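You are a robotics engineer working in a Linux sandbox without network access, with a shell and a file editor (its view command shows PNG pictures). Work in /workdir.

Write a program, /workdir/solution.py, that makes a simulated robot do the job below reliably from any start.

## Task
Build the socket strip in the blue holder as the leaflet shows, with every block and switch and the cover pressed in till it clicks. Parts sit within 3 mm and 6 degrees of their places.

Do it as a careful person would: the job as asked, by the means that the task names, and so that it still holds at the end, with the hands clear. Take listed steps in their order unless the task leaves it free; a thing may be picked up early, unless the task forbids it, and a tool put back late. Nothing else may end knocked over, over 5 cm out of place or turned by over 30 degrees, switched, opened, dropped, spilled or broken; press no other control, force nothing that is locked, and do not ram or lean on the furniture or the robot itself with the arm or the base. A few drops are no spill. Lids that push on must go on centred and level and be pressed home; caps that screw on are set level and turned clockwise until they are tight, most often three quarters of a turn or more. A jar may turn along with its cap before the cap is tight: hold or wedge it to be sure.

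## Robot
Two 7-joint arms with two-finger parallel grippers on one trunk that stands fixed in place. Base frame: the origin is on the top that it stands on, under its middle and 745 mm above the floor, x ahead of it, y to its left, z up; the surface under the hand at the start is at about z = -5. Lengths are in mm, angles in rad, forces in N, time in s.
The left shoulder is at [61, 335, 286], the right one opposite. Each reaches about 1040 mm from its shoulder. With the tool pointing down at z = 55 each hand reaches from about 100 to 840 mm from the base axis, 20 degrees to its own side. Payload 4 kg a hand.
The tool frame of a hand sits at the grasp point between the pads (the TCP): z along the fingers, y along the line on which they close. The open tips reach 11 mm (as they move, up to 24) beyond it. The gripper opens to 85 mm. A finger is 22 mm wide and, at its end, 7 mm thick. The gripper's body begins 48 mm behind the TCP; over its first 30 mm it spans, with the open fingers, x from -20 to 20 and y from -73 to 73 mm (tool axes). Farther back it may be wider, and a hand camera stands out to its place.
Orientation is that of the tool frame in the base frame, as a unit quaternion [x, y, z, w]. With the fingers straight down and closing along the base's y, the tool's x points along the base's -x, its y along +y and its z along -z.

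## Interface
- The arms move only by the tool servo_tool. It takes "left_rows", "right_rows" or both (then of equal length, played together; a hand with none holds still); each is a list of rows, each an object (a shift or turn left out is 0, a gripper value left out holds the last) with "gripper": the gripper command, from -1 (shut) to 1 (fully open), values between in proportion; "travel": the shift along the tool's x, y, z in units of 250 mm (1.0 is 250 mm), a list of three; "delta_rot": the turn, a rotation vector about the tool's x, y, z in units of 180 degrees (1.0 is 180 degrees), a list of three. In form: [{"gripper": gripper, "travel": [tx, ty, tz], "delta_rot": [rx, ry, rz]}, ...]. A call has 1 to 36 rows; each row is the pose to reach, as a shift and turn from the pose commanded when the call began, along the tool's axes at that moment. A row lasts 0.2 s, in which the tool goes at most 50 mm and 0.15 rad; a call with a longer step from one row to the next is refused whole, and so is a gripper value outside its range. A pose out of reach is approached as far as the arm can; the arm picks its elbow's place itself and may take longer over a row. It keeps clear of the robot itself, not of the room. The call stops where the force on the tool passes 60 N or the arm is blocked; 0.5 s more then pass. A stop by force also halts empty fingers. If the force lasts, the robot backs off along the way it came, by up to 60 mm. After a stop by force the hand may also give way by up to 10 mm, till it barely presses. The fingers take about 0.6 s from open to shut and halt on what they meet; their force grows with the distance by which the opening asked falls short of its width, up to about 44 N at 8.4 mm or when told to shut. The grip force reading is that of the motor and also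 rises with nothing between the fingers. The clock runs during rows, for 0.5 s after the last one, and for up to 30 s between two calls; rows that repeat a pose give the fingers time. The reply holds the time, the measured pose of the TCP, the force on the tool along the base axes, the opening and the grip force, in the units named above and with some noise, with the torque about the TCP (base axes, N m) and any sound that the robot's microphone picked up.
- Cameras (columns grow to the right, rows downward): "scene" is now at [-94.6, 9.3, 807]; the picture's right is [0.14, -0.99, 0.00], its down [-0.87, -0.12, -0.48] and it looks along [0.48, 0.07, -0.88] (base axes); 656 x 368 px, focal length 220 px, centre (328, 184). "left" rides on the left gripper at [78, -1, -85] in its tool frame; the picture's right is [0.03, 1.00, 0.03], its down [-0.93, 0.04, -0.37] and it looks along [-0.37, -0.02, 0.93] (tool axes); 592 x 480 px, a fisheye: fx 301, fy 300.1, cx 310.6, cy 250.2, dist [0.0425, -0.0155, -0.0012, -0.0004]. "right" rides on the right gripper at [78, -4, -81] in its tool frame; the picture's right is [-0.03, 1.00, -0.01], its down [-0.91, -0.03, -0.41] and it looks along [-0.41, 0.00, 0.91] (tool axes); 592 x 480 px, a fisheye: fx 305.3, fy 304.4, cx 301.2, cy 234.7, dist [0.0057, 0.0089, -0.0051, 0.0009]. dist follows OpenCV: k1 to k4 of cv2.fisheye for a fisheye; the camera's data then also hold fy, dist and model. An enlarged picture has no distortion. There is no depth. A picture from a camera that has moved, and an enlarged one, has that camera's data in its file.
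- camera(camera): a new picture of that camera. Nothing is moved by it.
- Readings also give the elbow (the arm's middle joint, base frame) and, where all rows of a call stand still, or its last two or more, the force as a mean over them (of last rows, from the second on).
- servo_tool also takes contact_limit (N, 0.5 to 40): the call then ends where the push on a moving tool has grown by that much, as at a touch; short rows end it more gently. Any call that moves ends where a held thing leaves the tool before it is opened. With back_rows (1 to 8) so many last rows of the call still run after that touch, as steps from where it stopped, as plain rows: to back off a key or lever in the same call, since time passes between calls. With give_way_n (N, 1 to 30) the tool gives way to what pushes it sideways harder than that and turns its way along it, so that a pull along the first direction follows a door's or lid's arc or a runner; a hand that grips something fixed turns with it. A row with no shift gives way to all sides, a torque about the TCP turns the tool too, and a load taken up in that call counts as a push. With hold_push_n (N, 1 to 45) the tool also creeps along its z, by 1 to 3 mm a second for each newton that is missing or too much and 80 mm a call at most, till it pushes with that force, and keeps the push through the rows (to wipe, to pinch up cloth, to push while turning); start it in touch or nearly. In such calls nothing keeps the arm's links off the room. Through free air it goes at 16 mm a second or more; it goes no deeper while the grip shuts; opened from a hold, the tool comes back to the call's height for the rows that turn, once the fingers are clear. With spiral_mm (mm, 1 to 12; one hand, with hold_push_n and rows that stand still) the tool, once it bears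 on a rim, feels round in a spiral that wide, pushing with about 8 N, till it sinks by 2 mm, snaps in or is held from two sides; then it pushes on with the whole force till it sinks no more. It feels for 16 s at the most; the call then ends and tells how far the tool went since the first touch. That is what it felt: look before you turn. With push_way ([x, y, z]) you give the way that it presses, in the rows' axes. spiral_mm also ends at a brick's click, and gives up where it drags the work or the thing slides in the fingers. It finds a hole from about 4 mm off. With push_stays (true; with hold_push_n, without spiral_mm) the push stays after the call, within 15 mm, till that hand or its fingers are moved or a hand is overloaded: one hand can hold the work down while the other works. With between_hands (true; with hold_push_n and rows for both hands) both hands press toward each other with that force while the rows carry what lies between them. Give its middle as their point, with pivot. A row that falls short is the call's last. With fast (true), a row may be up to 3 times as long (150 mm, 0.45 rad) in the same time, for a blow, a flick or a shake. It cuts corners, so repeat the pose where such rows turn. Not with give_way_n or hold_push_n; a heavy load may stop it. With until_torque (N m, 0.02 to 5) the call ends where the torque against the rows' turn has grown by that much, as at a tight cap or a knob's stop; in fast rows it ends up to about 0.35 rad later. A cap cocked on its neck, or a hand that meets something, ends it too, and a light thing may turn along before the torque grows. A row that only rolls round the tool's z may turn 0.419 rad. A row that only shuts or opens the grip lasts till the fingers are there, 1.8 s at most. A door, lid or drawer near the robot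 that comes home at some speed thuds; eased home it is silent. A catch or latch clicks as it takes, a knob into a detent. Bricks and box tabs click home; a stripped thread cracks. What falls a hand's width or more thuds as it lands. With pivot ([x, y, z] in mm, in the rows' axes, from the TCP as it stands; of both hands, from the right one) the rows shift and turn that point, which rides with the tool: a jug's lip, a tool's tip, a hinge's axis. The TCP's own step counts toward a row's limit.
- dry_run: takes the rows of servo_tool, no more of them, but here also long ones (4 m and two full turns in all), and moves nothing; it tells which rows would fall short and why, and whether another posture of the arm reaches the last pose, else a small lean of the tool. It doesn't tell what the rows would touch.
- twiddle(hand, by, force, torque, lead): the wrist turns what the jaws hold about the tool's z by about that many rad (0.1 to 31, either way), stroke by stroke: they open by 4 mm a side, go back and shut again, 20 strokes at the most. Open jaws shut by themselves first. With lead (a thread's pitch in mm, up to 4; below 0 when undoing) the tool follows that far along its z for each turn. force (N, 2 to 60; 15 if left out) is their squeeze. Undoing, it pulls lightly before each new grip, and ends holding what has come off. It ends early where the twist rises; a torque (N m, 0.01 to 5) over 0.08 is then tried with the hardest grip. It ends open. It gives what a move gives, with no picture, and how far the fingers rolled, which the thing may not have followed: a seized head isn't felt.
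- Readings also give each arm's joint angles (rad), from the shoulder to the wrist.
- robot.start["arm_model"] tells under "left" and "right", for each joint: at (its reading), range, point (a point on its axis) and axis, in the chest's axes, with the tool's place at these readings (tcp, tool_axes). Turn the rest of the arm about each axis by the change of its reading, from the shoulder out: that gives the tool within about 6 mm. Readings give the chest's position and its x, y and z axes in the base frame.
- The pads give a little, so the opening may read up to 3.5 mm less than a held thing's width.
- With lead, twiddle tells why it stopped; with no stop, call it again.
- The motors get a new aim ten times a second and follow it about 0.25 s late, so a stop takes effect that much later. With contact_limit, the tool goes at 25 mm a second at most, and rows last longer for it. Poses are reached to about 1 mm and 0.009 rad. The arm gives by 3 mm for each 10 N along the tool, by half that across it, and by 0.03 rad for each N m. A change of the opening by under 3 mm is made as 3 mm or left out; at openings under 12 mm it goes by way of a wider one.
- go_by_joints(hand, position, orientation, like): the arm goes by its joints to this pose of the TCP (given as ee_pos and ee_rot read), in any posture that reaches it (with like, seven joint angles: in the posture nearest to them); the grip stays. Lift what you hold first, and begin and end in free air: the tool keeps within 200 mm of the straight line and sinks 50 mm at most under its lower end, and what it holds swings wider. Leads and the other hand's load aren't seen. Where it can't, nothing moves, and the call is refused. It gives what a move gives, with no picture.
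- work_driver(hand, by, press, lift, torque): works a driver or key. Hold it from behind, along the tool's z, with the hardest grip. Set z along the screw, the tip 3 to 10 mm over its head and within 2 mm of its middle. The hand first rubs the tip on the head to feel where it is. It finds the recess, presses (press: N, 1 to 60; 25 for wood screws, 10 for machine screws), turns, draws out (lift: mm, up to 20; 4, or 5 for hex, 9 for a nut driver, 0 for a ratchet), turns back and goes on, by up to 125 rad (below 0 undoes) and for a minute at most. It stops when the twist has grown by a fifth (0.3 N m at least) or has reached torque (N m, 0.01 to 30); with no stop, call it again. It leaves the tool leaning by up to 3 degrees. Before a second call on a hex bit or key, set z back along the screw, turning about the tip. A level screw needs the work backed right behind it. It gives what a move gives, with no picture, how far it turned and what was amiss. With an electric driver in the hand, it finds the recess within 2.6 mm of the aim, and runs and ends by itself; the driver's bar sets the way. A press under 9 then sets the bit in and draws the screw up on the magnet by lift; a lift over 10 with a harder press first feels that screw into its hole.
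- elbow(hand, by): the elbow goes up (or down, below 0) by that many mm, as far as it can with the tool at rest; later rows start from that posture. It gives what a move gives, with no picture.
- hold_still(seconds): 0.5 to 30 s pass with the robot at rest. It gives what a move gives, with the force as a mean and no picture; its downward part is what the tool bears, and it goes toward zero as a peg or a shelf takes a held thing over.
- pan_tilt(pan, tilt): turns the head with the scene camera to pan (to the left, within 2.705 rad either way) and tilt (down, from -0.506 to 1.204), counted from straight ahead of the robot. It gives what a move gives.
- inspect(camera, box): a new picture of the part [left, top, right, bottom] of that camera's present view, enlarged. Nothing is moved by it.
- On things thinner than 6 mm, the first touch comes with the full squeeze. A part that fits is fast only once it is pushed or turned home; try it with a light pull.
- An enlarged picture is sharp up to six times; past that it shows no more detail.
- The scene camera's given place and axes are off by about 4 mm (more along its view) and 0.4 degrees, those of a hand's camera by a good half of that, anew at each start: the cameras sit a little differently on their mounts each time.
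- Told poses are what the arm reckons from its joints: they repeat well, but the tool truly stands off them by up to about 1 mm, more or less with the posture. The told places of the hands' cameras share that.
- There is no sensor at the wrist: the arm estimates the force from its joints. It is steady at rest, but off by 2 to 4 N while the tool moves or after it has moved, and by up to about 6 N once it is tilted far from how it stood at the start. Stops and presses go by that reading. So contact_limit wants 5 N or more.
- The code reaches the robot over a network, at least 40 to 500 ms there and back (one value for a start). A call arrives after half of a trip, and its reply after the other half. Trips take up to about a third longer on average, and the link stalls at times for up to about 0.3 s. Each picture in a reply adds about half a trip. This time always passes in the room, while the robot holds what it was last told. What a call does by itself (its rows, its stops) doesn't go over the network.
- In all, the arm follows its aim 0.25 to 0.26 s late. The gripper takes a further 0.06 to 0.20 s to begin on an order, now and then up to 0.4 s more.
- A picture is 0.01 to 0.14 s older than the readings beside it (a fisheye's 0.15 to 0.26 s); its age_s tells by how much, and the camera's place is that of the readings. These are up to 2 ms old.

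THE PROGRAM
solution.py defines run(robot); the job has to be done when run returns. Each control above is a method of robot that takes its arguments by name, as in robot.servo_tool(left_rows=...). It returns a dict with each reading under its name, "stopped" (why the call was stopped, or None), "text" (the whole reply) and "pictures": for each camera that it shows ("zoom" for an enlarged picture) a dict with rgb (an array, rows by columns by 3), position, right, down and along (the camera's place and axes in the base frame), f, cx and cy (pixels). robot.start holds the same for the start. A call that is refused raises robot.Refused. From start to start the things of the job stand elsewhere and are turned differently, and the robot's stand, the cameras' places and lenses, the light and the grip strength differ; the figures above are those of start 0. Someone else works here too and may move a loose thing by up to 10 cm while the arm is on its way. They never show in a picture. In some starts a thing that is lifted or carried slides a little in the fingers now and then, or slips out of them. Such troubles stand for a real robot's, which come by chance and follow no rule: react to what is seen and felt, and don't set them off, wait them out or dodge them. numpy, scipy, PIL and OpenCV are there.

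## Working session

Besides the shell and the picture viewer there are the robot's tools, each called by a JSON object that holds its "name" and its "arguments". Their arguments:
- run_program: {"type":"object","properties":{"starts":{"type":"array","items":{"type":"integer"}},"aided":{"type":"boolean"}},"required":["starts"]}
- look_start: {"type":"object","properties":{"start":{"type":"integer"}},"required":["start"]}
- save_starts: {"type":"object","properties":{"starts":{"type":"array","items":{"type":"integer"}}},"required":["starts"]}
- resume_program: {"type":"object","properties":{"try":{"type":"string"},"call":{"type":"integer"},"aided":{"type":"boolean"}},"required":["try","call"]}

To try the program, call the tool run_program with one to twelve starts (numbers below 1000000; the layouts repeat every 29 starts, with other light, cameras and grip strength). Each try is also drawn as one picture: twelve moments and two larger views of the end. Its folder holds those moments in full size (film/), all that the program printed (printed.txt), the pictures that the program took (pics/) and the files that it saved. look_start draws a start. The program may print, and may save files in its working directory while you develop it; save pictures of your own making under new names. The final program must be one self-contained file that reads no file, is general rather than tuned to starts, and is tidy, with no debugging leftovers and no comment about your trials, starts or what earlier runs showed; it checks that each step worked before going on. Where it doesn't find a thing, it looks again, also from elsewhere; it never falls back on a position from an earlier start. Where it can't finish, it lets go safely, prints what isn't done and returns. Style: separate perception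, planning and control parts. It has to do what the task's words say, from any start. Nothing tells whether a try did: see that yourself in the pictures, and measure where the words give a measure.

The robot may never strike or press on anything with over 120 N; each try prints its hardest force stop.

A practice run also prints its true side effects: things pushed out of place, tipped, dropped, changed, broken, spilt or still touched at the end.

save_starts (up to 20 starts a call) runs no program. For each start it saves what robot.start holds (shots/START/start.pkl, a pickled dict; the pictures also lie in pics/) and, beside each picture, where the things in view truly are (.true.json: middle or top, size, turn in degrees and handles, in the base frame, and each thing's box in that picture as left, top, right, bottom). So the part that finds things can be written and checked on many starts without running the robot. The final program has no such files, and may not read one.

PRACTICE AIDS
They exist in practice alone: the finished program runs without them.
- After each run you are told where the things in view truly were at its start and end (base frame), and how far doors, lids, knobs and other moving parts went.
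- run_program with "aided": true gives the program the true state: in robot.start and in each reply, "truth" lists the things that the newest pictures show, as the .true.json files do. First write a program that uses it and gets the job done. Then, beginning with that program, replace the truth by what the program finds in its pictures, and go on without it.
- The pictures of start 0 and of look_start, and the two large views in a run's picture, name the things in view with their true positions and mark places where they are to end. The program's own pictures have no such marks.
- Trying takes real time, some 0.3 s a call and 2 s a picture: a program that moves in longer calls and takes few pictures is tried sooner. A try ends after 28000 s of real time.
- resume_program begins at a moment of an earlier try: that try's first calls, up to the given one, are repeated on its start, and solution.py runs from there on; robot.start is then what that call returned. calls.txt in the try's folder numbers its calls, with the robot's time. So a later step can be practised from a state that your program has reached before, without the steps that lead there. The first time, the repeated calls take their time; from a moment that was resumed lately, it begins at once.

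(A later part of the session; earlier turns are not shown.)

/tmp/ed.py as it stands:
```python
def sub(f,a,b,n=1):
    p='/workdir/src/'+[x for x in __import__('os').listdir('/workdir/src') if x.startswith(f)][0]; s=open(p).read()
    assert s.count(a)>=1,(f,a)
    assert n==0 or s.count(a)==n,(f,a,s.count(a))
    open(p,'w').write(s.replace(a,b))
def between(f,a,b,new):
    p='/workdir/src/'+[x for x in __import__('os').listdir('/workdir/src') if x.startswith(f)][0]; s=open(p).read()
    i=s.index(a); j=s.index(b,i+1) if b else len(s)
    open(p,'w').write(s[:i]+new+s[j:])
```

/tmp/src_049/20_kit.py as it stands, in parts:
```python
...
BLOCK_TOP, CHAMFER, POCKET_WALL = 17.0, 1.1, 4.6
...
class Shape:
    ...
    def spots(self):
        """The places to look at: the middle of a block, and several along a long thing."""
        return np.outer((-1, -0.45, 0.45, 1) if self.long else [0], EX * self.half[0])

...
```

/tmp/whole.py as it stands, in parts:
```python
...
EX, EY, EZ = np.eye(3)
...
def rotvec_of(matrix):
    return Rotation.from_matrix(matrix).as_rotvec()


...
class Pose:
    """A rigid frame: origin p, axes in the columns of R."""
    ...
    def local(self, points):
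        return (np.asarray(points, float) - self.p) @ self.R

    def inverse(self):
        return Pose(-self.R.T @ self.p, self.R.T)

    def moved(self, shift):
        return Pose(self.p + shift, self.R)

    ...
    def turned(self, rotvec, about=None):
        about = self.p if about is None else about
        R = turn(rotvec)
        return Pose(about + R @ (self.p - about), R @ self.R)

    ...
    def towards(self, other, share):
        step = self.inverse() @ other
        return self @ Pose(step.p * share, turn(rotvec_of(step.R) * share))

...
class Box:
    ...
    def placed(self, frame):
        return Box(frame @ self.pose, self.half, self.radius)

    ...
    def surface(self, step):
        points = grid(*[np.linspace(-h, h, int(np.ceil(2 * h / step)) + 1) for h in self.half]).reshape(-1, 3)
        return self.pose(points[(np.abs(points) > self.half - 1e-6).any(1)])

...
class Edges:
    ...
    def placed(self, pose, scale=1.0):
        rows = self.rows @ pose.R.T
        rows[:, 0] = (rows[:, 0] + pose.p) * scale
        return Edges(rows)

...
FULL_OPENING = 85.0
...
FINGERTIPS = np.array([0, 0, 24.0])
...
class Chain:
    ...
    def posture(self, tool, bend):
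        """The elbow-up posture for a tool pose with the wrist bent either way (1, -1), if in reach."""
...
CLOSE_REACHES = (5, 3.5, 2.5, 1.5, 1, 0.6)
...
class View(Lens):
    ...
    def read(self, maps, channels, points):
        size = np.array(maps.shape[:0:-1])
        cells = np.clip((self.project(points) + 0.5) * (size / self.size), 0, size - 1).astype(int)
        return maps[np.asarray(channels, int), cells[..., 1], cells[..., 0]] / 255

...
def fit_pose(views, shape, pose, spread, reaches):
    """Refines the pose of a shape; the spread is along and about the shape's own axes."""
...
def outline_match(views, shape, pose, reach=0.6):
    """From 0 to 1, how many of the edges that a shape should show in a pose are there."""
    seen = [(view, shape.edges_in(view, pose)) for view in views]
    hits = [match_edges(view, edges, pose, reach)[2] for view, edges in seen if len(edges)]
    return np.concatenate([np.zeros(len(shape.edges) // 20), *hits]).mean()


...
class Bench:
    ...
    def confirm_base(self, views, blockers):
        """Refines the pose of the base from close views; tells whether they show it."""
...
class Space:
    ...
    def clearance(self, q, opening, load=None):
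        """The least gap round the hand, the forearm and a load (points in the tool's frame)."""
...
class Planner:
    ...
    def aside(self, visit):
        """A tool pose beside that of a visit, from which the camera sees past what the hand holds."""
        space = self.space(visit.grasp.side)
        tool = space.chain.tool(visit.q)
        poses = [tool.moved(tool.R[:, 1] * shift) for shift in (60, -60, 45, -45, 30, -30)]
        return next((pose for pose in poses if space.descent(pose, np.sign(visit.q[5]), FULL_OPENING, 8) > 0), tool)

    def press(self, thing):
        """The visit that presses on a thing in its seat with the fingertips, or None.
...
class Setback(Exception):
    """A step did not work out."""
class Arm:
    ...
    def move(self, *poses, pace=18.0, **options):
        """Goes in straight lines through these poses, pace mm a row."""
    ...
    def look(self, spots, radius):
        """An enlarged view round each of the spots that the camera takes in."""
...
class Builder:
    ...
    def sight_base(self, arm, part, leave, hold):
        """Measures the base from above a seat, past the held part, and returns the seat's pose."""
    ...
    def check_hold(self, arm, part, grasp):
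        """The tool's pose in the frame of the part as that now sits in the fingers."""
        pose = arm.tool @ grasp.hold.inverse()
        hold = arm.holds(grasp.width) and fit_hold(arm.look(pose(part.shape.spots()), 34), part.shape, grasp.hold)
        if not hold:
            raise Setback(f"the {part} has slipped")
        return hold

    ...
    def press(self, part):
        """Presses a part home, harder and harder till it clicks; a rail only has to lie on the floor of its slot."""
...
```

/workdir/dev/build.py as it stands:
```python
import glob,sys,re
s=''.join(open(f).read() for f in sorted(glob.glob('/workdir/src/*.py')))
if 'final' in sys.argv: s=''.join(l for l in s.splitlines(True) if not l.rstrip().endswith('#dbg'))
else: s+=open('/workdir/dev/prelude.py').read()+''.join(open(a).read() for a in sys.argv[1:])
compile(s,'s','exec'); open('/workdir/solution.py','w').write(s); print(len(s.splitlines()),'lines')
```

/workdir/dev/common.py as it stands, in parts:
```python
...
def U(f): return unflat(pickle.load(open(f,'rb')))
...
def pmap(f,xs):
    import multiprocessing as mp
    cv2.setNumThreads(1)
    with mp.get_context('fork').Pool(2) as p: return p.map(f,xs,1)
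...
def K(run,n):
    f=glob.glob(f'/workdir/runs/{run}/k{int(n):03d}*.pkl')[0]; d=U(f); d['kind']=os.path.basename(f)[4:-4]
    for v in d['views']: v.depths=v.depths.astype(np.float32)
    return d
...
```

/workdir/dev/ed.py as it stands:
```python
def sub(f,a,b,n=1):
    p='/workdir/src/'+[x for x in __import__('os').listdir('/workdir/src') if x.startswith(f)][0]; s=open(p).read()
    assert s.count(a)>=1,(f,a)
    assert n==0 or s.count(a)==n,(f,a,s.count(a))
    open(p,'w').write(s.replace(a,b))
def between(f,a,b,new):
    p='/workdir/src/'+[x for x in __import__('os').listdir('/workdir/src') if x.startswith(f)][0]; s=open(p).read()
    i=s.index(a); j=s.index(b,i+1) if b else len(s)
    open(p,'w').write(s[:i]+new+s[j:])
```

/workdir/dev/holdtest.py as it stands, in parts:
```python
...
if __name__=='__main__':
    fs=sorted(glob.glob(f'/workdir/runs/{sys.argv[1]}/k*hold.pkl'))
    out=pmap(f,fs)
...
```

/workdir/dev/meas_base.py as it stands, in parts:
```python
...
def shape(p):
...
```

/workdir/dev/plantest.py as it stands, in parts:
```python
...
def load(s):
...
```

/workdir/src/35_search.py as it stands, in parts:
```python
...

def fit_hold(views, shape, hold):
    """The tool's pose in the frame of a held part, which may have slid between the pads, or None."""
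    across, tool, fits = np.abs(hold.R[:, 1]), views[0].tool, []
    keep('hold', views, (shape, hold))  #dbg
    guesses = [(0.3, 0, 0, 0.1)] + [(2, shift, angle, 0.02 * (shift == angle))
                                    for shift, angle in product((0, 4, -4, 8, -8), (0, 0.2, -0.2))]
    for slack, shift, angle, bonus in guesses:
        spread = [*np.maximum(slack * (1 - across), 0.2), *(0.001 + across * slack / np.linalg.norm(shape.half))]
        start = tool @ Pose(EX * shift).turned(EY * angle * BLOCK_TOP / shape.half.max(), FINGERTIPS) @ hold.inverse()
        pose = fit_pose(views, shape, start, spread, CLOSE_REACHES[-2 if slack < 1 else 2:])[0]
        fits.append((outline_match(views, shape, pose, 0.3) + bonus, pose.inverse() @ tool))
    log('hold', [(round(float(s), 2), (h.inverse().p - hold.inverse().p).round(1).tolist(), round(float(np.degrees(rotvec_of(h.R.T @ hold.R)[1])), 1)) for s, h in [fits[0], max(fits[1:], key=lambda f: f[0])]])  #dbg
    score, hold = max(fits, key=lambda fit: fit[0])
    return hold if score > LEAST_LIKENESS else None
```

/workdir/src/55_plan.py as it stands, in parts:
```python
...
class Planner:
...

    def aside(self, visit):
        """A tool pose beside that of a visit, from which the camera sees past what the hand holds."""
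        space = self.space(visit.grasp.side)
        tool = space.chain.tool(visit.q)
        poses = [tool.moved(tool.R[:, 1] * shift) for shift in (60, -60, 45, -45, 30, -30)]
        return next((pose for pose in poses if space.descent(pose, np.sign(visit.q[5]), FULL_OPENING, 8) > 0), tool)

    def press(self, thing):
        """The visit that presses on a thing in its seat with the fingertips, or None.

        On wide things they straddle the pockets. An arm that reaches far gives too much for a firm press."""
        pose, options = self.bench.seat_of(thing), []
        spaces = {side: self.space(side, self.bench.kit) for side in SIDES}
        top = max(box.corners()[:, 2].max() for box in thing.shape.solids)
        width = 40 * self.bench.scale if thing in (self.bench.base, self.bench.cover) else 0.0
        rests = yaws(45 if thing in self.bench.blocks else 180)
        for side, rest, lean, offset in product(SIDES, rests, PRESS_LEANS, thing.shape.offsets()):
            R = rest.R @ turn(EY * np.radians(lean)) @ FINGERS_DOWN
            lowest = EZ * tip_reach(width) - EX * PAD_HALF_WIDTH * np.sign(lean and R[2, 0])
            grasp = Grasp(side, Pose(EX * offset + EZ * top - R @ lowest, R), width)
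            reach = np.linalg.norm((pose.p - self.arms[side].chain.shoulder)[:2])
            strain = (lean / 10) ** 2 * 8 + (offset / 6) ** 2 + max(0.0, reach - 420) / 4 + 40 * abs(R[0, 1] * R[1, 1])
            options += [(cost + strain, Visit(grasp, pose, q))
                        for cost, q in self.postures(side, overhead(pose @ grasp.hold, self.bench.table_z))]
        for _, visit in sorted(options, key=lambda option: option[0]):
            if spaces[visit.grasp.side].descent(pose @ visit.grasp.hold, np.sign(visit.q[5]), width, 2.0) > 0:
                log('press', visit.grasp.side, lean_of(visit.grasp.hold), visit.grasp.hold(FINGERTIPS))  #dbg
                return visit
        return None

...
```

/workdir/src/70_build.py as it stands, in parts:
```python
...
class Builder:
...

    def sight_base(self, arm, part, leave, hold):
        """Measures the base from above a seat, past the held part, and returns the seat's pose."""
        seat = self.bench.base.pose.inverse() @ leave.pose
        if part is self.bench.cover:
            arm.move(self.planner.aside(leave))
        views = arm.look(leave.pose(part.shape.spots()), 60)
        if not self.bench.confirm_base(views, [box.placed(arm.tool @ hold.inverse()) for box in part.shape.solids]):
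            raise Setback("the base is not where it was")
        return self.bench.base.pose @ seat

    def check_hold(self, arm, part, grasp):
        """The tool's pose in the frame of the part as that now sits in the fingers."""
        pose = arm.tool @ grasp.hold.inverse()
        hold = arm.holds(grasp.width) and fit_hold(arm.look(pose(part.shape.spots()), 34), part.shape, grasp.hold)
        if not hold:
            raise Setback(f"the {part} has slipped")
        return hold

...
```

View /tmp/m.png

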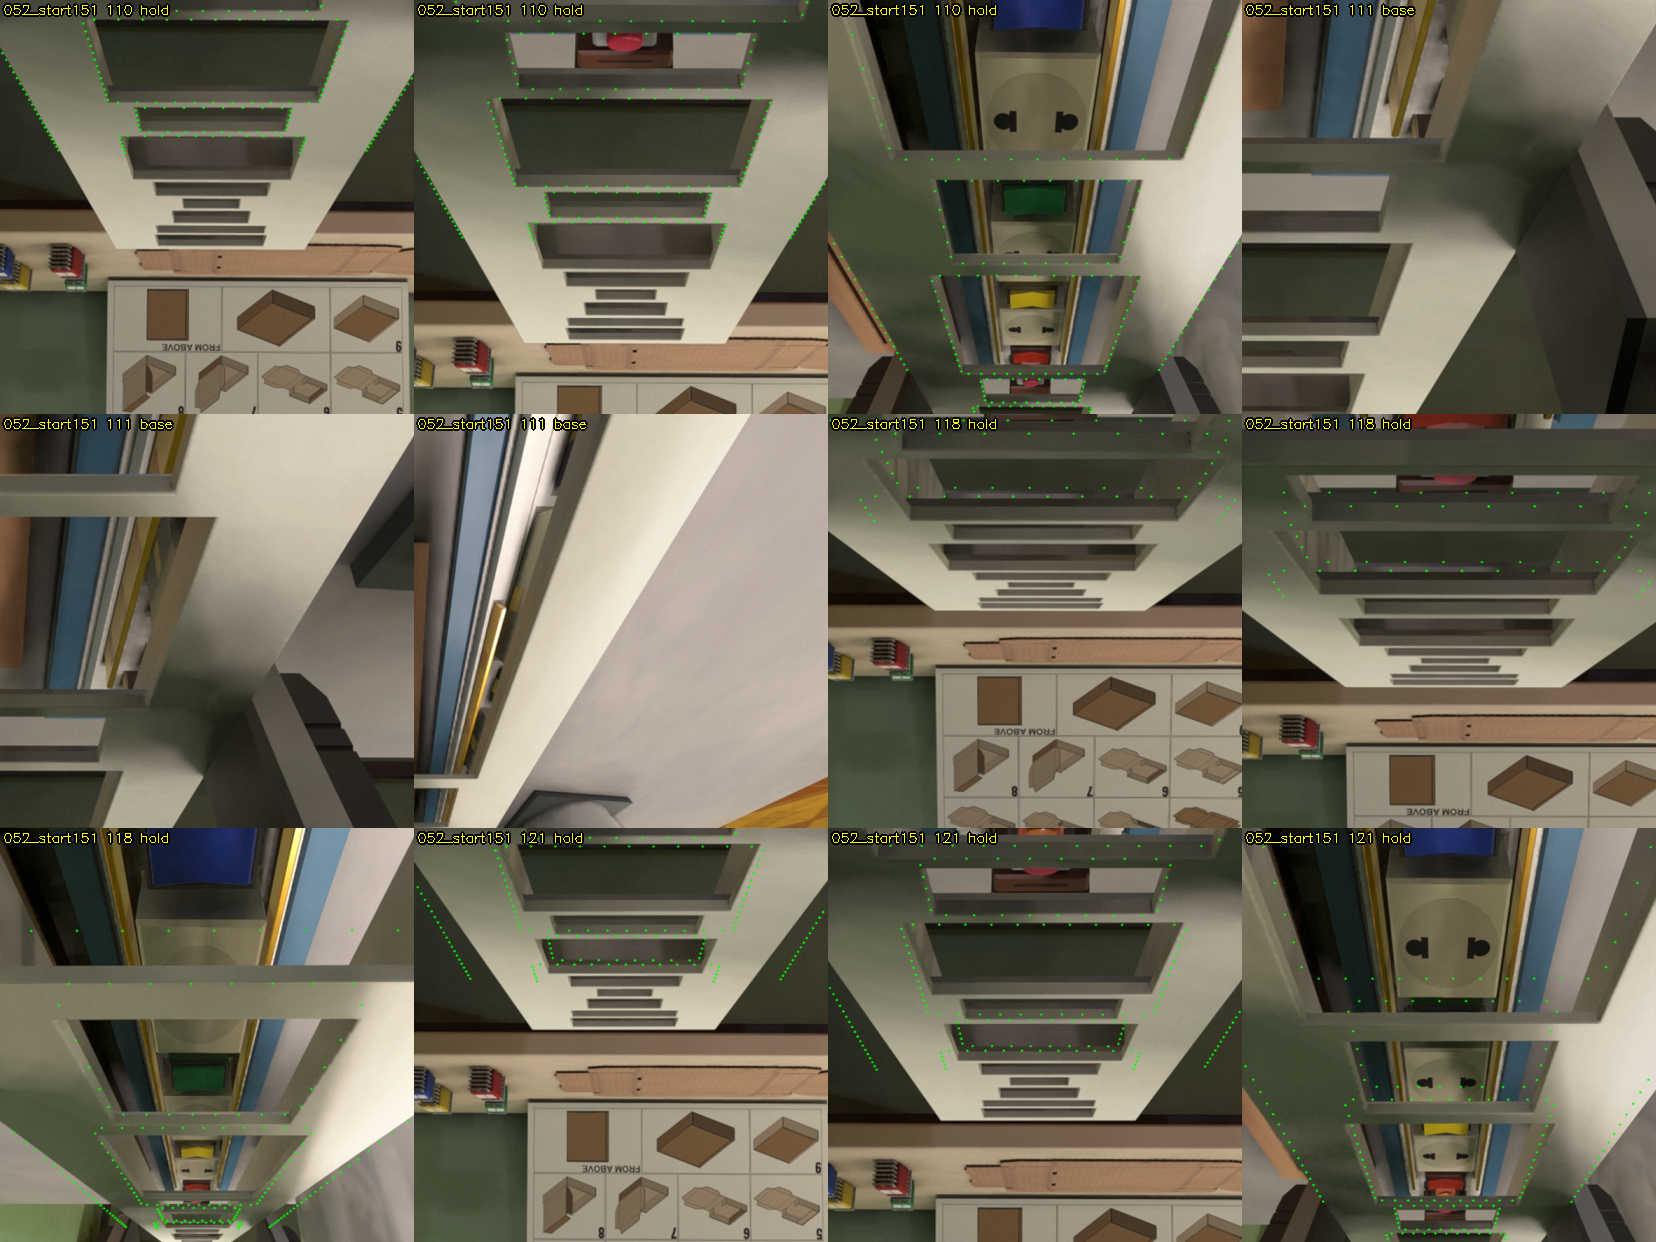

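```bash
cd /workdir && cat > /tmp/t.py <<'E'
exec(open('/workdir/dev/common.py').read())
for n in (118,121):
    d=K('052_start151',n); V=d['views']; shape,hold=d['extra']; tool=V[0].tool; across=np.abs(hold.R[:,1]); res=[]
    print('hold',hold.p,hold(FINGERTIPS),shape.half)
    for dx,dz,a in product((0,4,-4),(0,-4),(0,.03,-.03,.06,-.06,.1,-.1)):
        slack=2
        spread = [*np.maximum(slack * (1 - across), 0.2), *(0.001 + across * slack / np.linalg.norm(shape.half))]
        start = tool @ Pose().turned(EY * a, FINGERTIPS) @ hold.inverse() @ Pose((dx,0,dz))
        pose = fit_pose(V, shape, start, spread, CLOSE_REACHES[2:])[0]; h=pose.inverse()@tool
        res.append((round(float(outline_match(V,shape,pose,.3)),2),(dx,dz,a),(h(FINGERTIPS)-hold(FINGERTIPS)).round(1).tolist(),round(float(np.degrees(rotvec_of(h.R.T @ hold.R)[1])), 1)))
    for r in sorted(res)[::-1][:6]: print(n,r)
E
python /tmp/t.py; sed -n 1,135p src/50_space.py
```

```text
hold [12.19  0.   28.13] [-3.23  0.    9.74] [183.49  29.21  16.56]
118 (0.51, (-4, -4, 0.03), [2.6, 0.2, 5.7], 3.2)
118 (0.45, (0, -4, 0.03), [-0.3, 0.3, 4.8], 2.6)
118 (0.45, (-4, -4, 0), [3.4, -0.1, 4.9], 1.1)
118 (0.44, (-4, -4, 0.06), [5.9, 0.3, 5.9], 3.3)
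118 (0.41, (0, -4, 0.06), [1.3, 0.1, 5.4], 3.2)
118 (0.39, (0, -4, 0), [-0.8, 0.5, 3.8], 1.2)
hold [38.61  0.   21.46] [27.72  0.    0.08] [183.49  29.21  16.56]
121 (0.69, (0, 0, 0.06), [2.7, 0.1, 1.4], 3.3)
121 (0.69, (-4, 0, 0.03), [2.8, 0.1, 1.4], 3.3)
121 (0.68, (4, 0, 0.1), [2.5, 0.0, 1.3], 3.4)
121 (0.67, (-4, 0, 0.06), [3.0, 0.1, 1.5], 3.3)
121 (0.51, (4, 0, 0.06), [1.1, 0.0, 1.2], 3.1)
121 (0.51, (0, 0, 0.03), [1.1, 0.1, 1.2], 3.1)
# ======================================================================
# Planning: free space and ways through it
# ======================================================================

CARRY_HEIGHT, CLOSING_IN = 95.0, 35.0
SIGHT_LINE = unit((-0.25, 0, 1))


class Space:
    """The room that one arm has among solids, clutter and its own stand."""

    def __init__(self, chain, solids, clutter, table_z):
        self.chain, self.clutter, self.table_z = chain, clutter, table_z
        self.origins = np.array([box.pose.p for box in solids])[:, None]
        self.axes = np.array([box.pose.R for box in solids])
        self.halves = np.array([box.half for box in solids])[:, None]
        self.radii = np.array([box.radius for box in solids])[:, None]

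    def to_solids(self, points, which=slice(None)):
        d = np.abs((points - self.origins[which]) @ self.axes[which]) - self.halves[which]
        return np.linalg.norm(np.maximum(d, 0), axis=-1) + np.minimum(d.max(-1), 0) - self.radii[which]

    def gaps(self, points, which=slice(None)):
        return np.minimum(self.to_solids(points, which).min(0, initial=np.inf), self.clutter.distance(points))

    def room(self, balls):
        """The least gap between these balls and anything else; gaps over 30 mm are not told apart."""
        points, radii = balls[:, :3], balls[:, 3]
        middle = points.mean(0, keepdims=True)
        near = self.to_solids(middle)[:, 0] < (np.linalg.norm(points - middle, axis=1) + radii).max() + 30
        return min((self.gaps(points, near) - radii).min(), 30.0)

    def clearance(self, q, opening, load=None):
        """The least gap round the hand, the forearm and a load (points in the tool's frame)."""
        elbow, wrist, tool = self.chain.links(q)
        hand = hand_balls(round(opening))
        if load is not None:
            hand = np.concatenate([as_balls(load, 0), hand])
        hand = np.column_stack([tool(hand[:, :3]), hand[:, 3]])
        if (hand[:, 2] - hand[:, 3]).min() < self.table_z + 1.5:
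            return -1.0
        arm = as_balls(np.concatenate([np.linspace(wrist, elbow, 6), [(elbow + self.chain.shoulder) / 2]]), 55)
        own = min((box.distance(hand[:, :3]) - hand[:, 3]).min() for box in self.chain.stand(q))
        slim = hand[:, 3] < 10
        return min(own, self.room(hand[slim]), self.room(np.concatenate([hand[~slim], arm])))

    def descent(self, tool, bend, opening, least):
        """The least clearance on the way down to a tool pose; -1 if under least or out of reach."""
        poses = (tool, overhead(tool, self.table_z), tool.towards(poised(tool), 0.5), poised(tool), tool.raised(-10))
        postures = [self.chain.posture(pose, bend) for pose in poses]
        if any(q is None for q in postures) or np.abs(postures[0] - postures[1]).max() > 0.9:
            return -1.0
        gaps = []
        for q in postures[:-1]:
            gaps.append(self.clearance(q, opening))
            if gaps[-1] < least:
                return -1.0
        return min(gaps)

    def way(self, start, goal, opening, load=None):
        """Postures that lead from start to goal with the joints turning evenly in between, or None."""
        a, b = (self.chain.tool(q)(FINGERTIPS) for q in (start, goal))
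        least = min(8.0, *(self.clearance(q, opening, load) - 1 for q in (start, goal)))

        def is_free(stops, rise=260):
            postures = [q for here, there in zip(stops, stops[1:])
                        for q in np.linspace(here, there, int(stride(here, there) / 25) + 2)[1:]]
            heights = [self.chain.tool(q)(FINGERTIPS)[2] for q in postures]
            return min(a[2], b[2]) - 15 < min(heights) and max(heights) < max(a[2], b[2]) + rise + 30 and all(
                self.clearance(q, opening, load) > least for q in postures[::5] + postures)

        aside = unit(np.cross(EZ, b - a + 1e-3))
        for rise, bulge, legs in product((0, 60, 150, 260), (0, 90, -90, 200, -200), (1, 2, 4, 7)):
            shares = (1 - np.cos(np.linspace(0, np.pi, legs + 1))) / 2 if rise else np.linspace(0, 1, legs + 1)
            stops = [self.chain.with_tips_at(start + (goal - start) * share,
                                             a + (b - a) * share + EZ * rise + aside * bulge * np.sin(np.pi * share))
                     for share in shares[1:-1]] + [goal]
            if (legs > 1 or not (rise or bulge)) and is_free([start] + stops, rise):
                return stops
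        return self.winding_way(start, goal, is_free)

    def winding_way(self, start, goal, is_free):
        """Grows random branches from both ends till two of them meet."""
        random, trees = np.random.default_rng(0), ([[start]], [[goal]])
        for turn_of in (0, 1) * 600:
            target = random.uniform(JOINT_LOW, JOINT_HIGH) * (1, 1, 0, 1, 1, 1, 1)
            branch = min(trees[turn_of], key=lambda branch: stride(branch[-1], target))
            tips = self.chain.tool(branch[-1])(FINGERTIPS) + random.normal(40 * EZ, 60)
            q = self.chain.with_tips_at(branch[-1] + np.clip(target - branch[-1], -1, 1) * random.random(7), tips)
            if is_free([branch[-1], q]):
                trees[turn_of].append(branch + [q])
                out, back = (min(tree, key=lambda branch: stride(branch[-1], q)) for tree in trees)
                if is_free([out[-1], back[-1]]):
                    stops = out + back[::-1]
                    for k in range(len(stops) - 2, 0, -1):
                        if is_free([stops[k - 1], stops[k + 1]]):
                            del stops[k]
                    return stops[1:]
        return None


def stride(start, goal):
    """About how far the parts of an arm go between two postures."""
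    return np.abs(goal - start) @ JOINT_LEVERS


def lifted(tool, table_z):
    """A tool pose raised to the height at which things are carried."""
    return tool.raised(max(0.0, table_z + CARRY_HEIGHT - tool(FINGERTIPS)[2]))


def poised(tool):
    """Where the hand stands before it closes in on a tool pose along the plane of its pads."""
    way = EZ - tool.R[:, 1] * tool.R[2, 1]
    return tool.moved(way * CLOSING_IN / way[2])


def overhead(tool, table_z):
    """Where the way down to a tool pose begins."""
    return lifted(poised(tool), table_z)


def sights_round(direction, bearings, elevations, distances):
    """Offsets of an eye round a direction, with angles in degrees."""
    return [turn(EZ * (heading(direction) + bearing)) @ turn(-EY * elevation) @ EX * distance
            for bearing, elevation, distance in product(np.radians(bearings), np.radians(elevations), distances)]


def viewpoint(mount, eye, target, yaw=0.0):
    """The tool pose from which the hand's camera looks from eye at target, past the fingers."""
    upright = turn(EZ * yaw) @ FINGERS_DOWN
    R = swing(upright @ SIGHT_LINE, unit(np.subtract(target, eye))) @ upright
    return Pose(eye - R @ mount.p, R)
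```

```bash
cd /workdir && for r in runs/049_* runs/051_* runs/052_*; do [ -f $r/log.txt ] && awk -v R=$(basename $r) '/route cover/{rt=$0; sub(/.*\[\(/,"(",rt); on=1} on&&/ hold \[/{h=$0; sub(/.*hold /,"",h)} on&&/ base [0-9]/{print R, substr(rt,1,50), "|", substr(h,1,70), "| base", $6; on=0} on&&/SETBACK/{print R, substr(rt,1,50), "|", substr(h,1,70), "| SETBACK"; on=0}' $r/log.txt; done
```

```text
049_start101 ('r', 10, 56, 0, 405, 191), ('r', 10, 56, 0, 229,  | [(0.92, [0.3, 0.1, 0.1], 0.1), (0.84, [0.3, 0.1, 0.1], 0.1)] | base 0.44
049_start102 ('l', 10, 55, 13, 405, 233), ('l', 10, 55, 13, 231 | [(0.83, [0.8, 0.2, -0.3], 0.0), (0.8, [1.2, 0.2, -0.7], 0.1)] | base 0.36
049_start103 ('l', 20, 59, 13, 442, 242), ('l', 20, 59, 13, 230 | [(0.93, [-0.4, -0.0, 0.1], 0.1), (0.85, [-0.4, -0.0, 0.1], 0.1)] | base 0.43
049_start104 ('l', 0, 60, 0, 406, 156), ('l', 0, 60, 0, 303, 28 | [(0.76, [-0.9, -0.2, -0.1], 0.1), (0.73, [-1.0, -0.1, -0.0], 0.1)] | base 0.56
049_start105 ('r', 0, 60, 0, 468, 253), ('r', 0, 60, 0, 293, 25 | [(0.68, [-0.6, -0.3, 1.2], 0.1), (0.69, [-1.0, -0.1, -0.2], -0.7)] | base 0.57
049_start106 ('l', 10, 60, 0, 449, 223), ('l', 10, 60, 0, 277,  | [(0.8, [0.1, -0.1, 0.1], 0.3), (0.78, [0.1, 0.0, 0.0], 0.4)] | base 0.53
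049_start107 ('r', 0, 54, 0, 398, 206), ('r', 0, 54, 0, 236, 19 |  | SETBACK
049_start107 ('l', 10, 54, 0, 425, 251), ('l', 10, 54, 0, 236,  | [(0.83, [-0.4, 0.1, -0.1], -0.1), (0.77, [-0.4, 0.0, -0.1], -0.1)] | base 0.47
049_start108 ('r', 10, 56, 0, 458, 152), ('r', 10, 56, 0, 303,  | [(0.91, [-0.2, 0.1, -0.3], -0.1), (0.83, [-0.2, 0.1, -0.3], -0.1)] | base 0.52
049_start109 ('l', 20, 59, 13, 412, 279), ('l', 20, 59, 13, 226 | [(0.95, [0.3, 0.1, 0.4], 0.2), (0.87, [0.3, 0.1, 0.4], 0.2)] | base 0.47
049_start110 ('r', 0, 60, 0, 429, 109), ('r', 0, 60, 0, 268, 14 | [(0.76, [0.3, -0.1, -0.6], 0.0), (0.7, [0.7, -0.1, -0.9], -0.1)] | base 0.31
049_start111 ('l', 10, 60, 5, 389, 266), ('l', 10, 60, 5, 235,  | [(0.83, [-0.1, -0.1, -0.1], -0.4), (0.73, [-0.0, -0.1, -0.1], -0.5)] | base 0.63
051_start112 ('l', 10, 55, 0, 466, 369), ('l', 10, 55, 0, 290,  | [(0.74, [0.6, 0.2, -0.9], -0.0), (0.66, [0.6, 0.2, -0.9], -0.1)] | base 0.58
051_start113 ('l', 10, 55, 13, 469, 244), ('l', 10, 55, 13, 272 | [(0.83, [0.5, 0.1, -0.6], -0.3), (0.75, [0.6, 0.1, -0.6], -0.3)] | base 0.31
051_start114 ('r', 0, 60, 0, 437, 169), ('r', 0, 60, 0, 278, 14 | [(0.71, [-0.6, 0.0, 0.2], 0.0), (0.65, [-1.0, 0.1, -0.2], -0.2)] | base 0.38
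051_start116 ('l', 10, 55, 13, 460, 321), ('l', 10, 55, 13, 272 |  | SETBACK
051_start116 ('l', 10, 55, 13, 462, 322), ('l', 10, 55, 13, 272 | [(0.83, [-0.2, 0.0, -0.3], -0.0), (0.84, [-0.5, -0.0, 0.1], -0.2)] | base 0.53
051_start118 ('l', 10, 60, 13, 427, 388), ('l', 10, 60, 13, 265 | [(0.63, [0.3, 0.1, -0.1], -0.0), (0.76, [-1.6, 0.0, -0.0], -0.1)] | base 0.44
051_start119 ('l', 10, 60, 13, 468, 412), ('l', 10, 60, 13, 276 | [(0.85, [-0.4, -0.3, -0.4], 0.5), (0.79, [-0.3, -0.3, -0.5], 0.6)] | base 0.38
051_start120 ('l', 20, 58, 0, 414, 247), ('l', 20, 58, 0, 246,  | [(0.91, [0.0, -0.1, -0.6], -0.1), (0.88, [0.5, -0.1, -1.0], -0.1)] | base 0.52
051_start121 ('r', 0, 60, 0, 444, 84), ('r', 0, 60, 0, 264, 113 | [(0.83, [0.4, 0.1, -0.8], -0.2), (0.74, [0.4, 0.1, -0.8], -0.3)] | base 0.5
051_start123 ('r', 0, 55, 0, 402, 152), ('r', 0, 55, 0, 247, 17 | [(0.86, [-0.2, -0.1, -0.7], -0.3), (0.77, [-0.2, -0.1, -0.7], -0.4)] | base 0.41
052_start115 ('l', 20, 55, 16, 360, 452), ('l', 20, 55, 16, 190 | [(0.99, [-0.5, 0.0, 0.3], -0.1), (0.91, [-0.6, 0.0, 0.3], -0.1)] | base 0.53
052_start117 ('l', 20, 60, 16, 353, 411), ('l', 20, 60, 16, 173 | [(0.49, [0.3, -0.6, -0.3], 0.1), (0.84, [-0.3, -0.1, -1.3], -0.6)] | base 0.43
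052_start122 ('l', 27, 59, 16, 382, 329), ('l', 27, 59, 16, 181 | [(0.77, [-1.0, 0.0, 0.9], -0.2), (0.77, [-2.1, 0.0, 1.8], -0.1)] | base 0.82
052_start124 ('r', 0, 55, 2, 420, 235), ('r', 0, 55, 2, 229, 25 | [(0.84, [-0.4, -0.1, 0.2], -0.4), (0.76, [-0.4, -0.1, 0.3], -0.5)] | base 0.59
052_start144 ('r', 20, 55, 16, 360, 451), ('r', 20, 55, 16, 191 | [(0.8, [0.7, -0.2, 0.7], -0.4), (0.75, [0.7, -0.2, 1.0], -0.3)] | base 0.6
052_start146 ('l', 20, 60, 16, 353, 410), ('l', 20, 60, 16, 173 | [(0.86, [0.9, -0.3, -0.7], -0.2), (0.86, [1.5, -0.4, -1.1], -0.4)] | base 0.37
052_start151 ('l', 27, 58, 16, 381, 329), ('l', 27, 58, 16, 181 | [(0.82, [-1.0, 0.1, 0.9], 0.1), (0.75, [-1.5, 0.2, 1.4], -0.1)] | base 0.0
052_start151 ('l', 27, 58, 16, 380, 329), ('l', 27, 58, 16, 181 | [(0.64, [-0.8, -0.0, 0.9], 0.2), (0.72, [-2.4, 0.1, 2.2], 0.1)] | base 0.0
052_start151 ('l', 40, 58, 8, 380, 329), ('l', 40, 58, 8, 181,  | [(0.39, [-0.2, 0.2, -0.2], -0.3), (0.4, [7.9, -0.1, 0.1], -0.6)] | SETBACK
052_start151 ('l', 27, 58, 16, 381, 329), ('l', 27, 58, 16, 181 | [(0.4, [-0.4, 0.3, -0.1], -0.6), (0.31, [-0.4, 0.5, 1.2], 0.6)] | SETBACK
052_start151 ('l', 40, 58, 2, 381, 328), ('l', 40, 58, 2, 181,  | [(0.93, [-0.0, -0.0, 1.4], 0.3), (0.85, [-0.1, -0.0, 1.7], 0.4)] | base 0.63
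052_start175 ('l', 20, 60, 16, 354, 411), ('l', 20, 60, 16, 174 | [(0.91, [0.7, -0.3, 0.3], -0.0), (0.86, [1.1, -0.3, 0.1], 0.0)] | base 0.49
```

```bash
cd /workdir && cat > /tmp/e.py <<'E'
exec(open('/workdir/dev/ed.py').read())
between('55','    def aside(self, visit):','    def press(self, thing):','''    def aside(self, visit, load, distance):
        """A tool pose up to a distance beside that of a visit, from which the camera sees past the hand's load."""
        space = self.space(visit.grasp.side)
        tool = space.chain.tool(visit.q)

        def is_free(pose):
            q = space.chain.posture(pose, np.sign(visit.q[5]))
            return q is not None and np.abs(q - visit.q).max() < 1.2 and space.clearance(q, FULL_OPENING, load) > 8

        poses = [tool.moved(tool.R[:, 1] * distance * share) for share in (1, -1, 0.8, -0.8, 0.5, -0.5)]
        return next((pose for pose in poses if is_free(pose) and is_free(tool.towards(pose, 0.5))), tool)

''')
between('70','    def sight_base(self, arm, part, leave, hold):','    def check_hold(','''    def sight_base(self, arm, part, leave, hold):
        """Measures the base from above a seat, past the held part, and returns the seat's pose."""
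        seat = self.bench.base.pose.inverse() @ leave.pose
        for distance in (60, 100, 140) if part is self.bench.cover else (0,):
            if distance:
                arm.move(self.planner.aside(leave, hold.local(part.shape.body.surface(12)), distance))
            views = arm.look(leave.pose(part.shape.spots()), 60)
            if self.bench.confirm_base(views, [box.placed(arm.tool @ hold.inverse()) for box in part.shape.solids]):
                return self.bench.base.pose @ seat
        raise Setback("the base is not where it was")

''')
sub('35','''    guesses = [(0.3, 0, 0, 0.1)] + [(2, shift, angle, 0.02 * (shift == angle))
                                    for shift, angle in product((0, 4, -4, 8, -8), (0, 0.2, -0.2))]
''','''    angles = (0, 0.02, -0.02, 0.05, -0.05) if shape.long else np.array([0, 0.2, -0.2]) * BLOCK_TOP / shape.half.max()
    guesses = [(0.3, 0, 0, 0.1)] + [(2, shift, angle, 0.02 * (shift == angle))
                                    for shift, angle in product((0, 4, -4, 8, -8), angles)]
''')
sub('35','EY * angle * BLOCK_TOP / shape.half.max(), FINGERTIPS','EY * angle, FINGERTIPS')
E
cp -r src /tmp/src_052; python /tmp/e.py; grep -n "BLOCK_TOP" src/20_kit.py | head -5; sed -n 1,60p src/20_kit.py
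```

```text
13:BLOCK_TOP, CHAMFER, POCKET_WALL = 17.0, 1.1, 4.6
93:    edges = [Edges.rim(BLOCK_TOP, (5.6, 10), 2, (0, 0))]
95:        corner = (5.6 * x, 10 * y, BLOCK_TOP + 2.4)
96:        edges += [Edges.line(corner, (5.6 * x, 0, BLOCK_TOP + 1.4), 2, (EZ, EX * x)),
103:    top = EZ * BLOCK_TOP
# ======================================================================
# Models: the kit (nominal sizes in mm; its true scale is measured)
# ======================================================================

SWITCH_COLOURS = ("red", "yellow", "green", "blue")
POCKETS = ("mains", "fuse", "breaker", "lamp") + ("switch", "outlet") * 4 + ("charger",)
FOOTPRINTS = {"mains": (22, 30), "fuse": (12, 28), "breaker": (18, 18), "lamp": (12, 12),
              "switch": (15, 24), "outlet": (38, 32), "charger": (20, 24)}
BODY_PAINTS = {"mains": "black", "fuse": "brown", "breaker": "grey", "lamp": "orange",
               "switch": "black", "outlet": "cream", "charger": "purple"}
KEY_PAINTS = {**BODY_PAINTS, "breaker": "red", "outlet": "white"}
KNOBS = {"breaker": (5, 5, 2.7), "switch": (6.5, 10.9, 2.7)}
BLOCK_TOP, CHAMFER, POCKET_WALL = 17.0, 1.1, 4.6
RAIL_HALF, COVER_HALF, RACK_HALF = (130, 1, 10), (182.8, 29.1, 16.5), (144.8, 34.1, 6.1)
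DECK_HALF, HOLDER_HALF = (179.7, 26.05), (204.7, 40.8)
SLOT_Y, RACK_SLOT_Y, RACK_RAIL_Z = 22.2, 17.1, 7.5

# Heights in the base's frame, whose origin is the middle of its deck.
RIM_Z, FLOOR_Z, LIP_Z, HOLDER_Z, TABLE_Z = 1.41, -10.4, -10.4, -9.06, -18.3

LEAFLET_HALF_WIDTH, LEAFLET_HEIGHT, LEAFLET_LEAN = 213.5, 302.0, np.radians(30)
LEAFLET_SWITCH_SPOTS = [(45, y, 0) for y in (-95, -118, -141.5, -165)]

# Hue (degrees) with its tolerance, range of saturation, range of brightness against the table's.
PAINTS = {"red": (357, 13, 0.3, 1, 0.5, 9), "yellow": (54, 10, 0.35, 1, 0.6, 9),
          "green": (137, 18, 0.3, 1, 0.4, 9), "blue": (222, 18, 0.3, 1, 0.4, 9),
          "purple": (265, 13, 0.25, 1, 0.4, 9), "orange": (20, 13, 0.33, 1, 0.9, 9),
          "brown": (11, 17, 0.18, 1, 0.25, 1.2), "wood": (32, 13, 0.3, 1, 0.5, 9),
          "brass": (50, 12, 0.6, 1, 0.1, 9), "wall": (120, 35, 0.09, 1, 0, 9),
          "cream": (52, 30, 0.09, 0.4, 0.6, 9), "black": (0, 180, 0, 0.25, 0, 0.65),
          "grey": (0, 180, 0, 0.13, 0.55, 1.8), "white": (0, 180, 0, 0.24, 1.2, 9)}


class Shape:
    """What a thing looks like (edges, marks, dabs of paint) and the room it takes (solids, body first).

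    A dab is a point, the normal of its face and the name of a paint."""

    def __init__(self, solids, edges, dabs=(), marks=(), scale=1.0):
        self.nominal = solids, edges, dabs, marks
        self.solids = [box.scaled(scale) for box in solids]
        self.body, self.half = self.solids[0], self.solids[0].half
        self.long, self.slender = self.half[0] > 40, self.half[0] < 0.4 * self.half[2]
        self.marks = Edges.join([Edges(), *marks]).placed(Pose(), scale)
        self.edges = Edges.join([*edges, *marks]).placed(Pose(), scale)
        self.dabs = np.array([[*np.multiply(point, scale), *normal, list(PAINTS).index(paint)]
                              for point, normal, paint in dabs]).reshape(-1, 7)

    def at_scale(self, scale):
        return Shape(*self.nominal, scale)

    def spots(self):
        """The places to look at: the middle of a block, and several along a long thing."""
        return np.outer((-1, -0.45, 0.45, 1) if self.long else [0], EX * self.half[0])

    def offsets(self):
        """How far from its middle a hand may take or press the thing."""
        return (0, 30, -30, 60, -60, 90, -90) if self.long else (0,)

    def in_sight(self, view, pose, points):
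```

```bash
cd /workdir && cat > /tmp/e.py <<'E'
exec(open('/workdir/dev/ed.py').read())
sub('35','np.array([0, 0.2, -0.2]) * BLOCK_TOP / shape.half.max()','(0, 0.2, -0.2)')
E
python /tmp/e.py; cat > /tmp/t.py <<'E'
exec(open('/workdir/dev/common.py').read())
def log(*a): pass
new=fit_hold
s=open('/tmp/src_052/35_search.py').read(); exec(s[s.index('def fit_hold'):]); old=fit_hold
def f(p):
    d=U(p); shape,hold=d['extra']
    if not shape.long: return
    V=d['views']
    for v in V: v.depths=v.depths.astype(np.float32)
    t=time.time(); a=new(V,shape,hold); t=time.time()-t; b=old(V,shape,hold)
    def desc(h): return h and (round(float(outline_match(V,shape,V[0].tool@h.inverse(),.3)),2),(h(FINGERTIPS)-hold(FINGERTIPS)).round(1).tolist(),round(float(np.degrees(rotvec_of(h.R.T @ hold.R)[1])), 1))
    if desc(a)!=desc(b): print(p[14:],'rail' if shape.half[1]<5 else 'cover',round(t),desc(b),'->',desc(a),flush=True)
    return 1
fs=[]
for r in sorted(glob.glob('/workdir/runs/05[12]_start*')):
    g=sorted(glob.glob(r+'/k*hold.pkl')); fs+=g[:2]+g[-3 if '151' in r else -1:]
print(sum(filter(None,pmap(f,fs))))
E
timeout 570 python /tmp/t.py
```

```text
051_start113/k005hold.pkl rail 0 (0.8, [3.8, 0.3, -1.7], 2.0) -> (0.81, [3.8, 0.2, 0.4], 2.6)
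051_start115/k020hold.pkl rail 0 (0.8, [-8.2, 0.3, -3.1], 2.2) -> (0.81, [-8.0, 0.3, -3.1], 3.4)
051_start115/k020hold.pkl rail 0 (0.8, [-8.2, 0.3, -3.1], 2.2) -> (0.81, [-8.0, 0.3, -3.1], 3.4)
051_start119/k005hold.pkl rail 0 (0.81, [3.7, 0.0, 1.6], -0.7) -> (0.81, [-3.8, -0.1, 4.0], 2.2)
052_start122/k005hold.pkl rail 0 (0.88, [-1.4, -0.2, 3.2], 2.3) -> (0.88, [-1.4, -0.2, 4.2], 3.0)
052_start151/k121hold.pkl cover 1 None -> (0.69, [2.7, 0.1, 1.4], 3.3)
62
```

```bash
cd /workdir && cat > /tmp/e.py <<'E'
exec(open('/workdir/dev/ed.py').read())
between('35','    angles = (0, 0.02','    guesses = ','''    heavy = bool(shape.long and shape.half[1] > 10)
    angles = np.array([0, 0.2, -0.2] + [0.55, -0.55] * heavy) * BLOCK_TOP / shape.half.max()
''')
E
python /tmp/e.py; timeout 500 python /tmp/t.py; python dev/build.py; cat dev/*.py | grep -n "resume" | head; ls dev; grep -n "route cover" runs/052_start151/log.txt | head -1
```

```text
052_start151/k121hold.pkl cover 1 None -> (0.69, [2.7, 0.1, 1.4], 3.3)
62
2384 lines
basetest.py
build.py
caltest.py
carrytest.py
common.py
ctx.sh
drift.py
ed.py
exp_base.py
exp_drop.py
exp_miss.py
exp_press.py
exp_rel.py
exp_spike.py
exp_survey.py
exp_wedge.py
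holdsum.py
holdtest.py
inserts.py
lib0.py
maps.py
meas.py
meas_base.py
meas_fing.py
memtest.py
mkbench.py
mont.py
plantest.py
prelude.py
presses.py
railslips.py
railview.py
rep.sh
selfgap.py
show.py
sideways.py
slips.py
slips2.py
slottest.py
stage1.py
stage2.py
straytest.py
straytest2.py
tops.py
walltest.py
way1.py
waytest.py
zbias.py
516:[2160 1909 c1241] route cover 94.19 3 [('l', 27, 58, 16, 381, 329), ('l', 27, 58, 16, 181, 297)]
```

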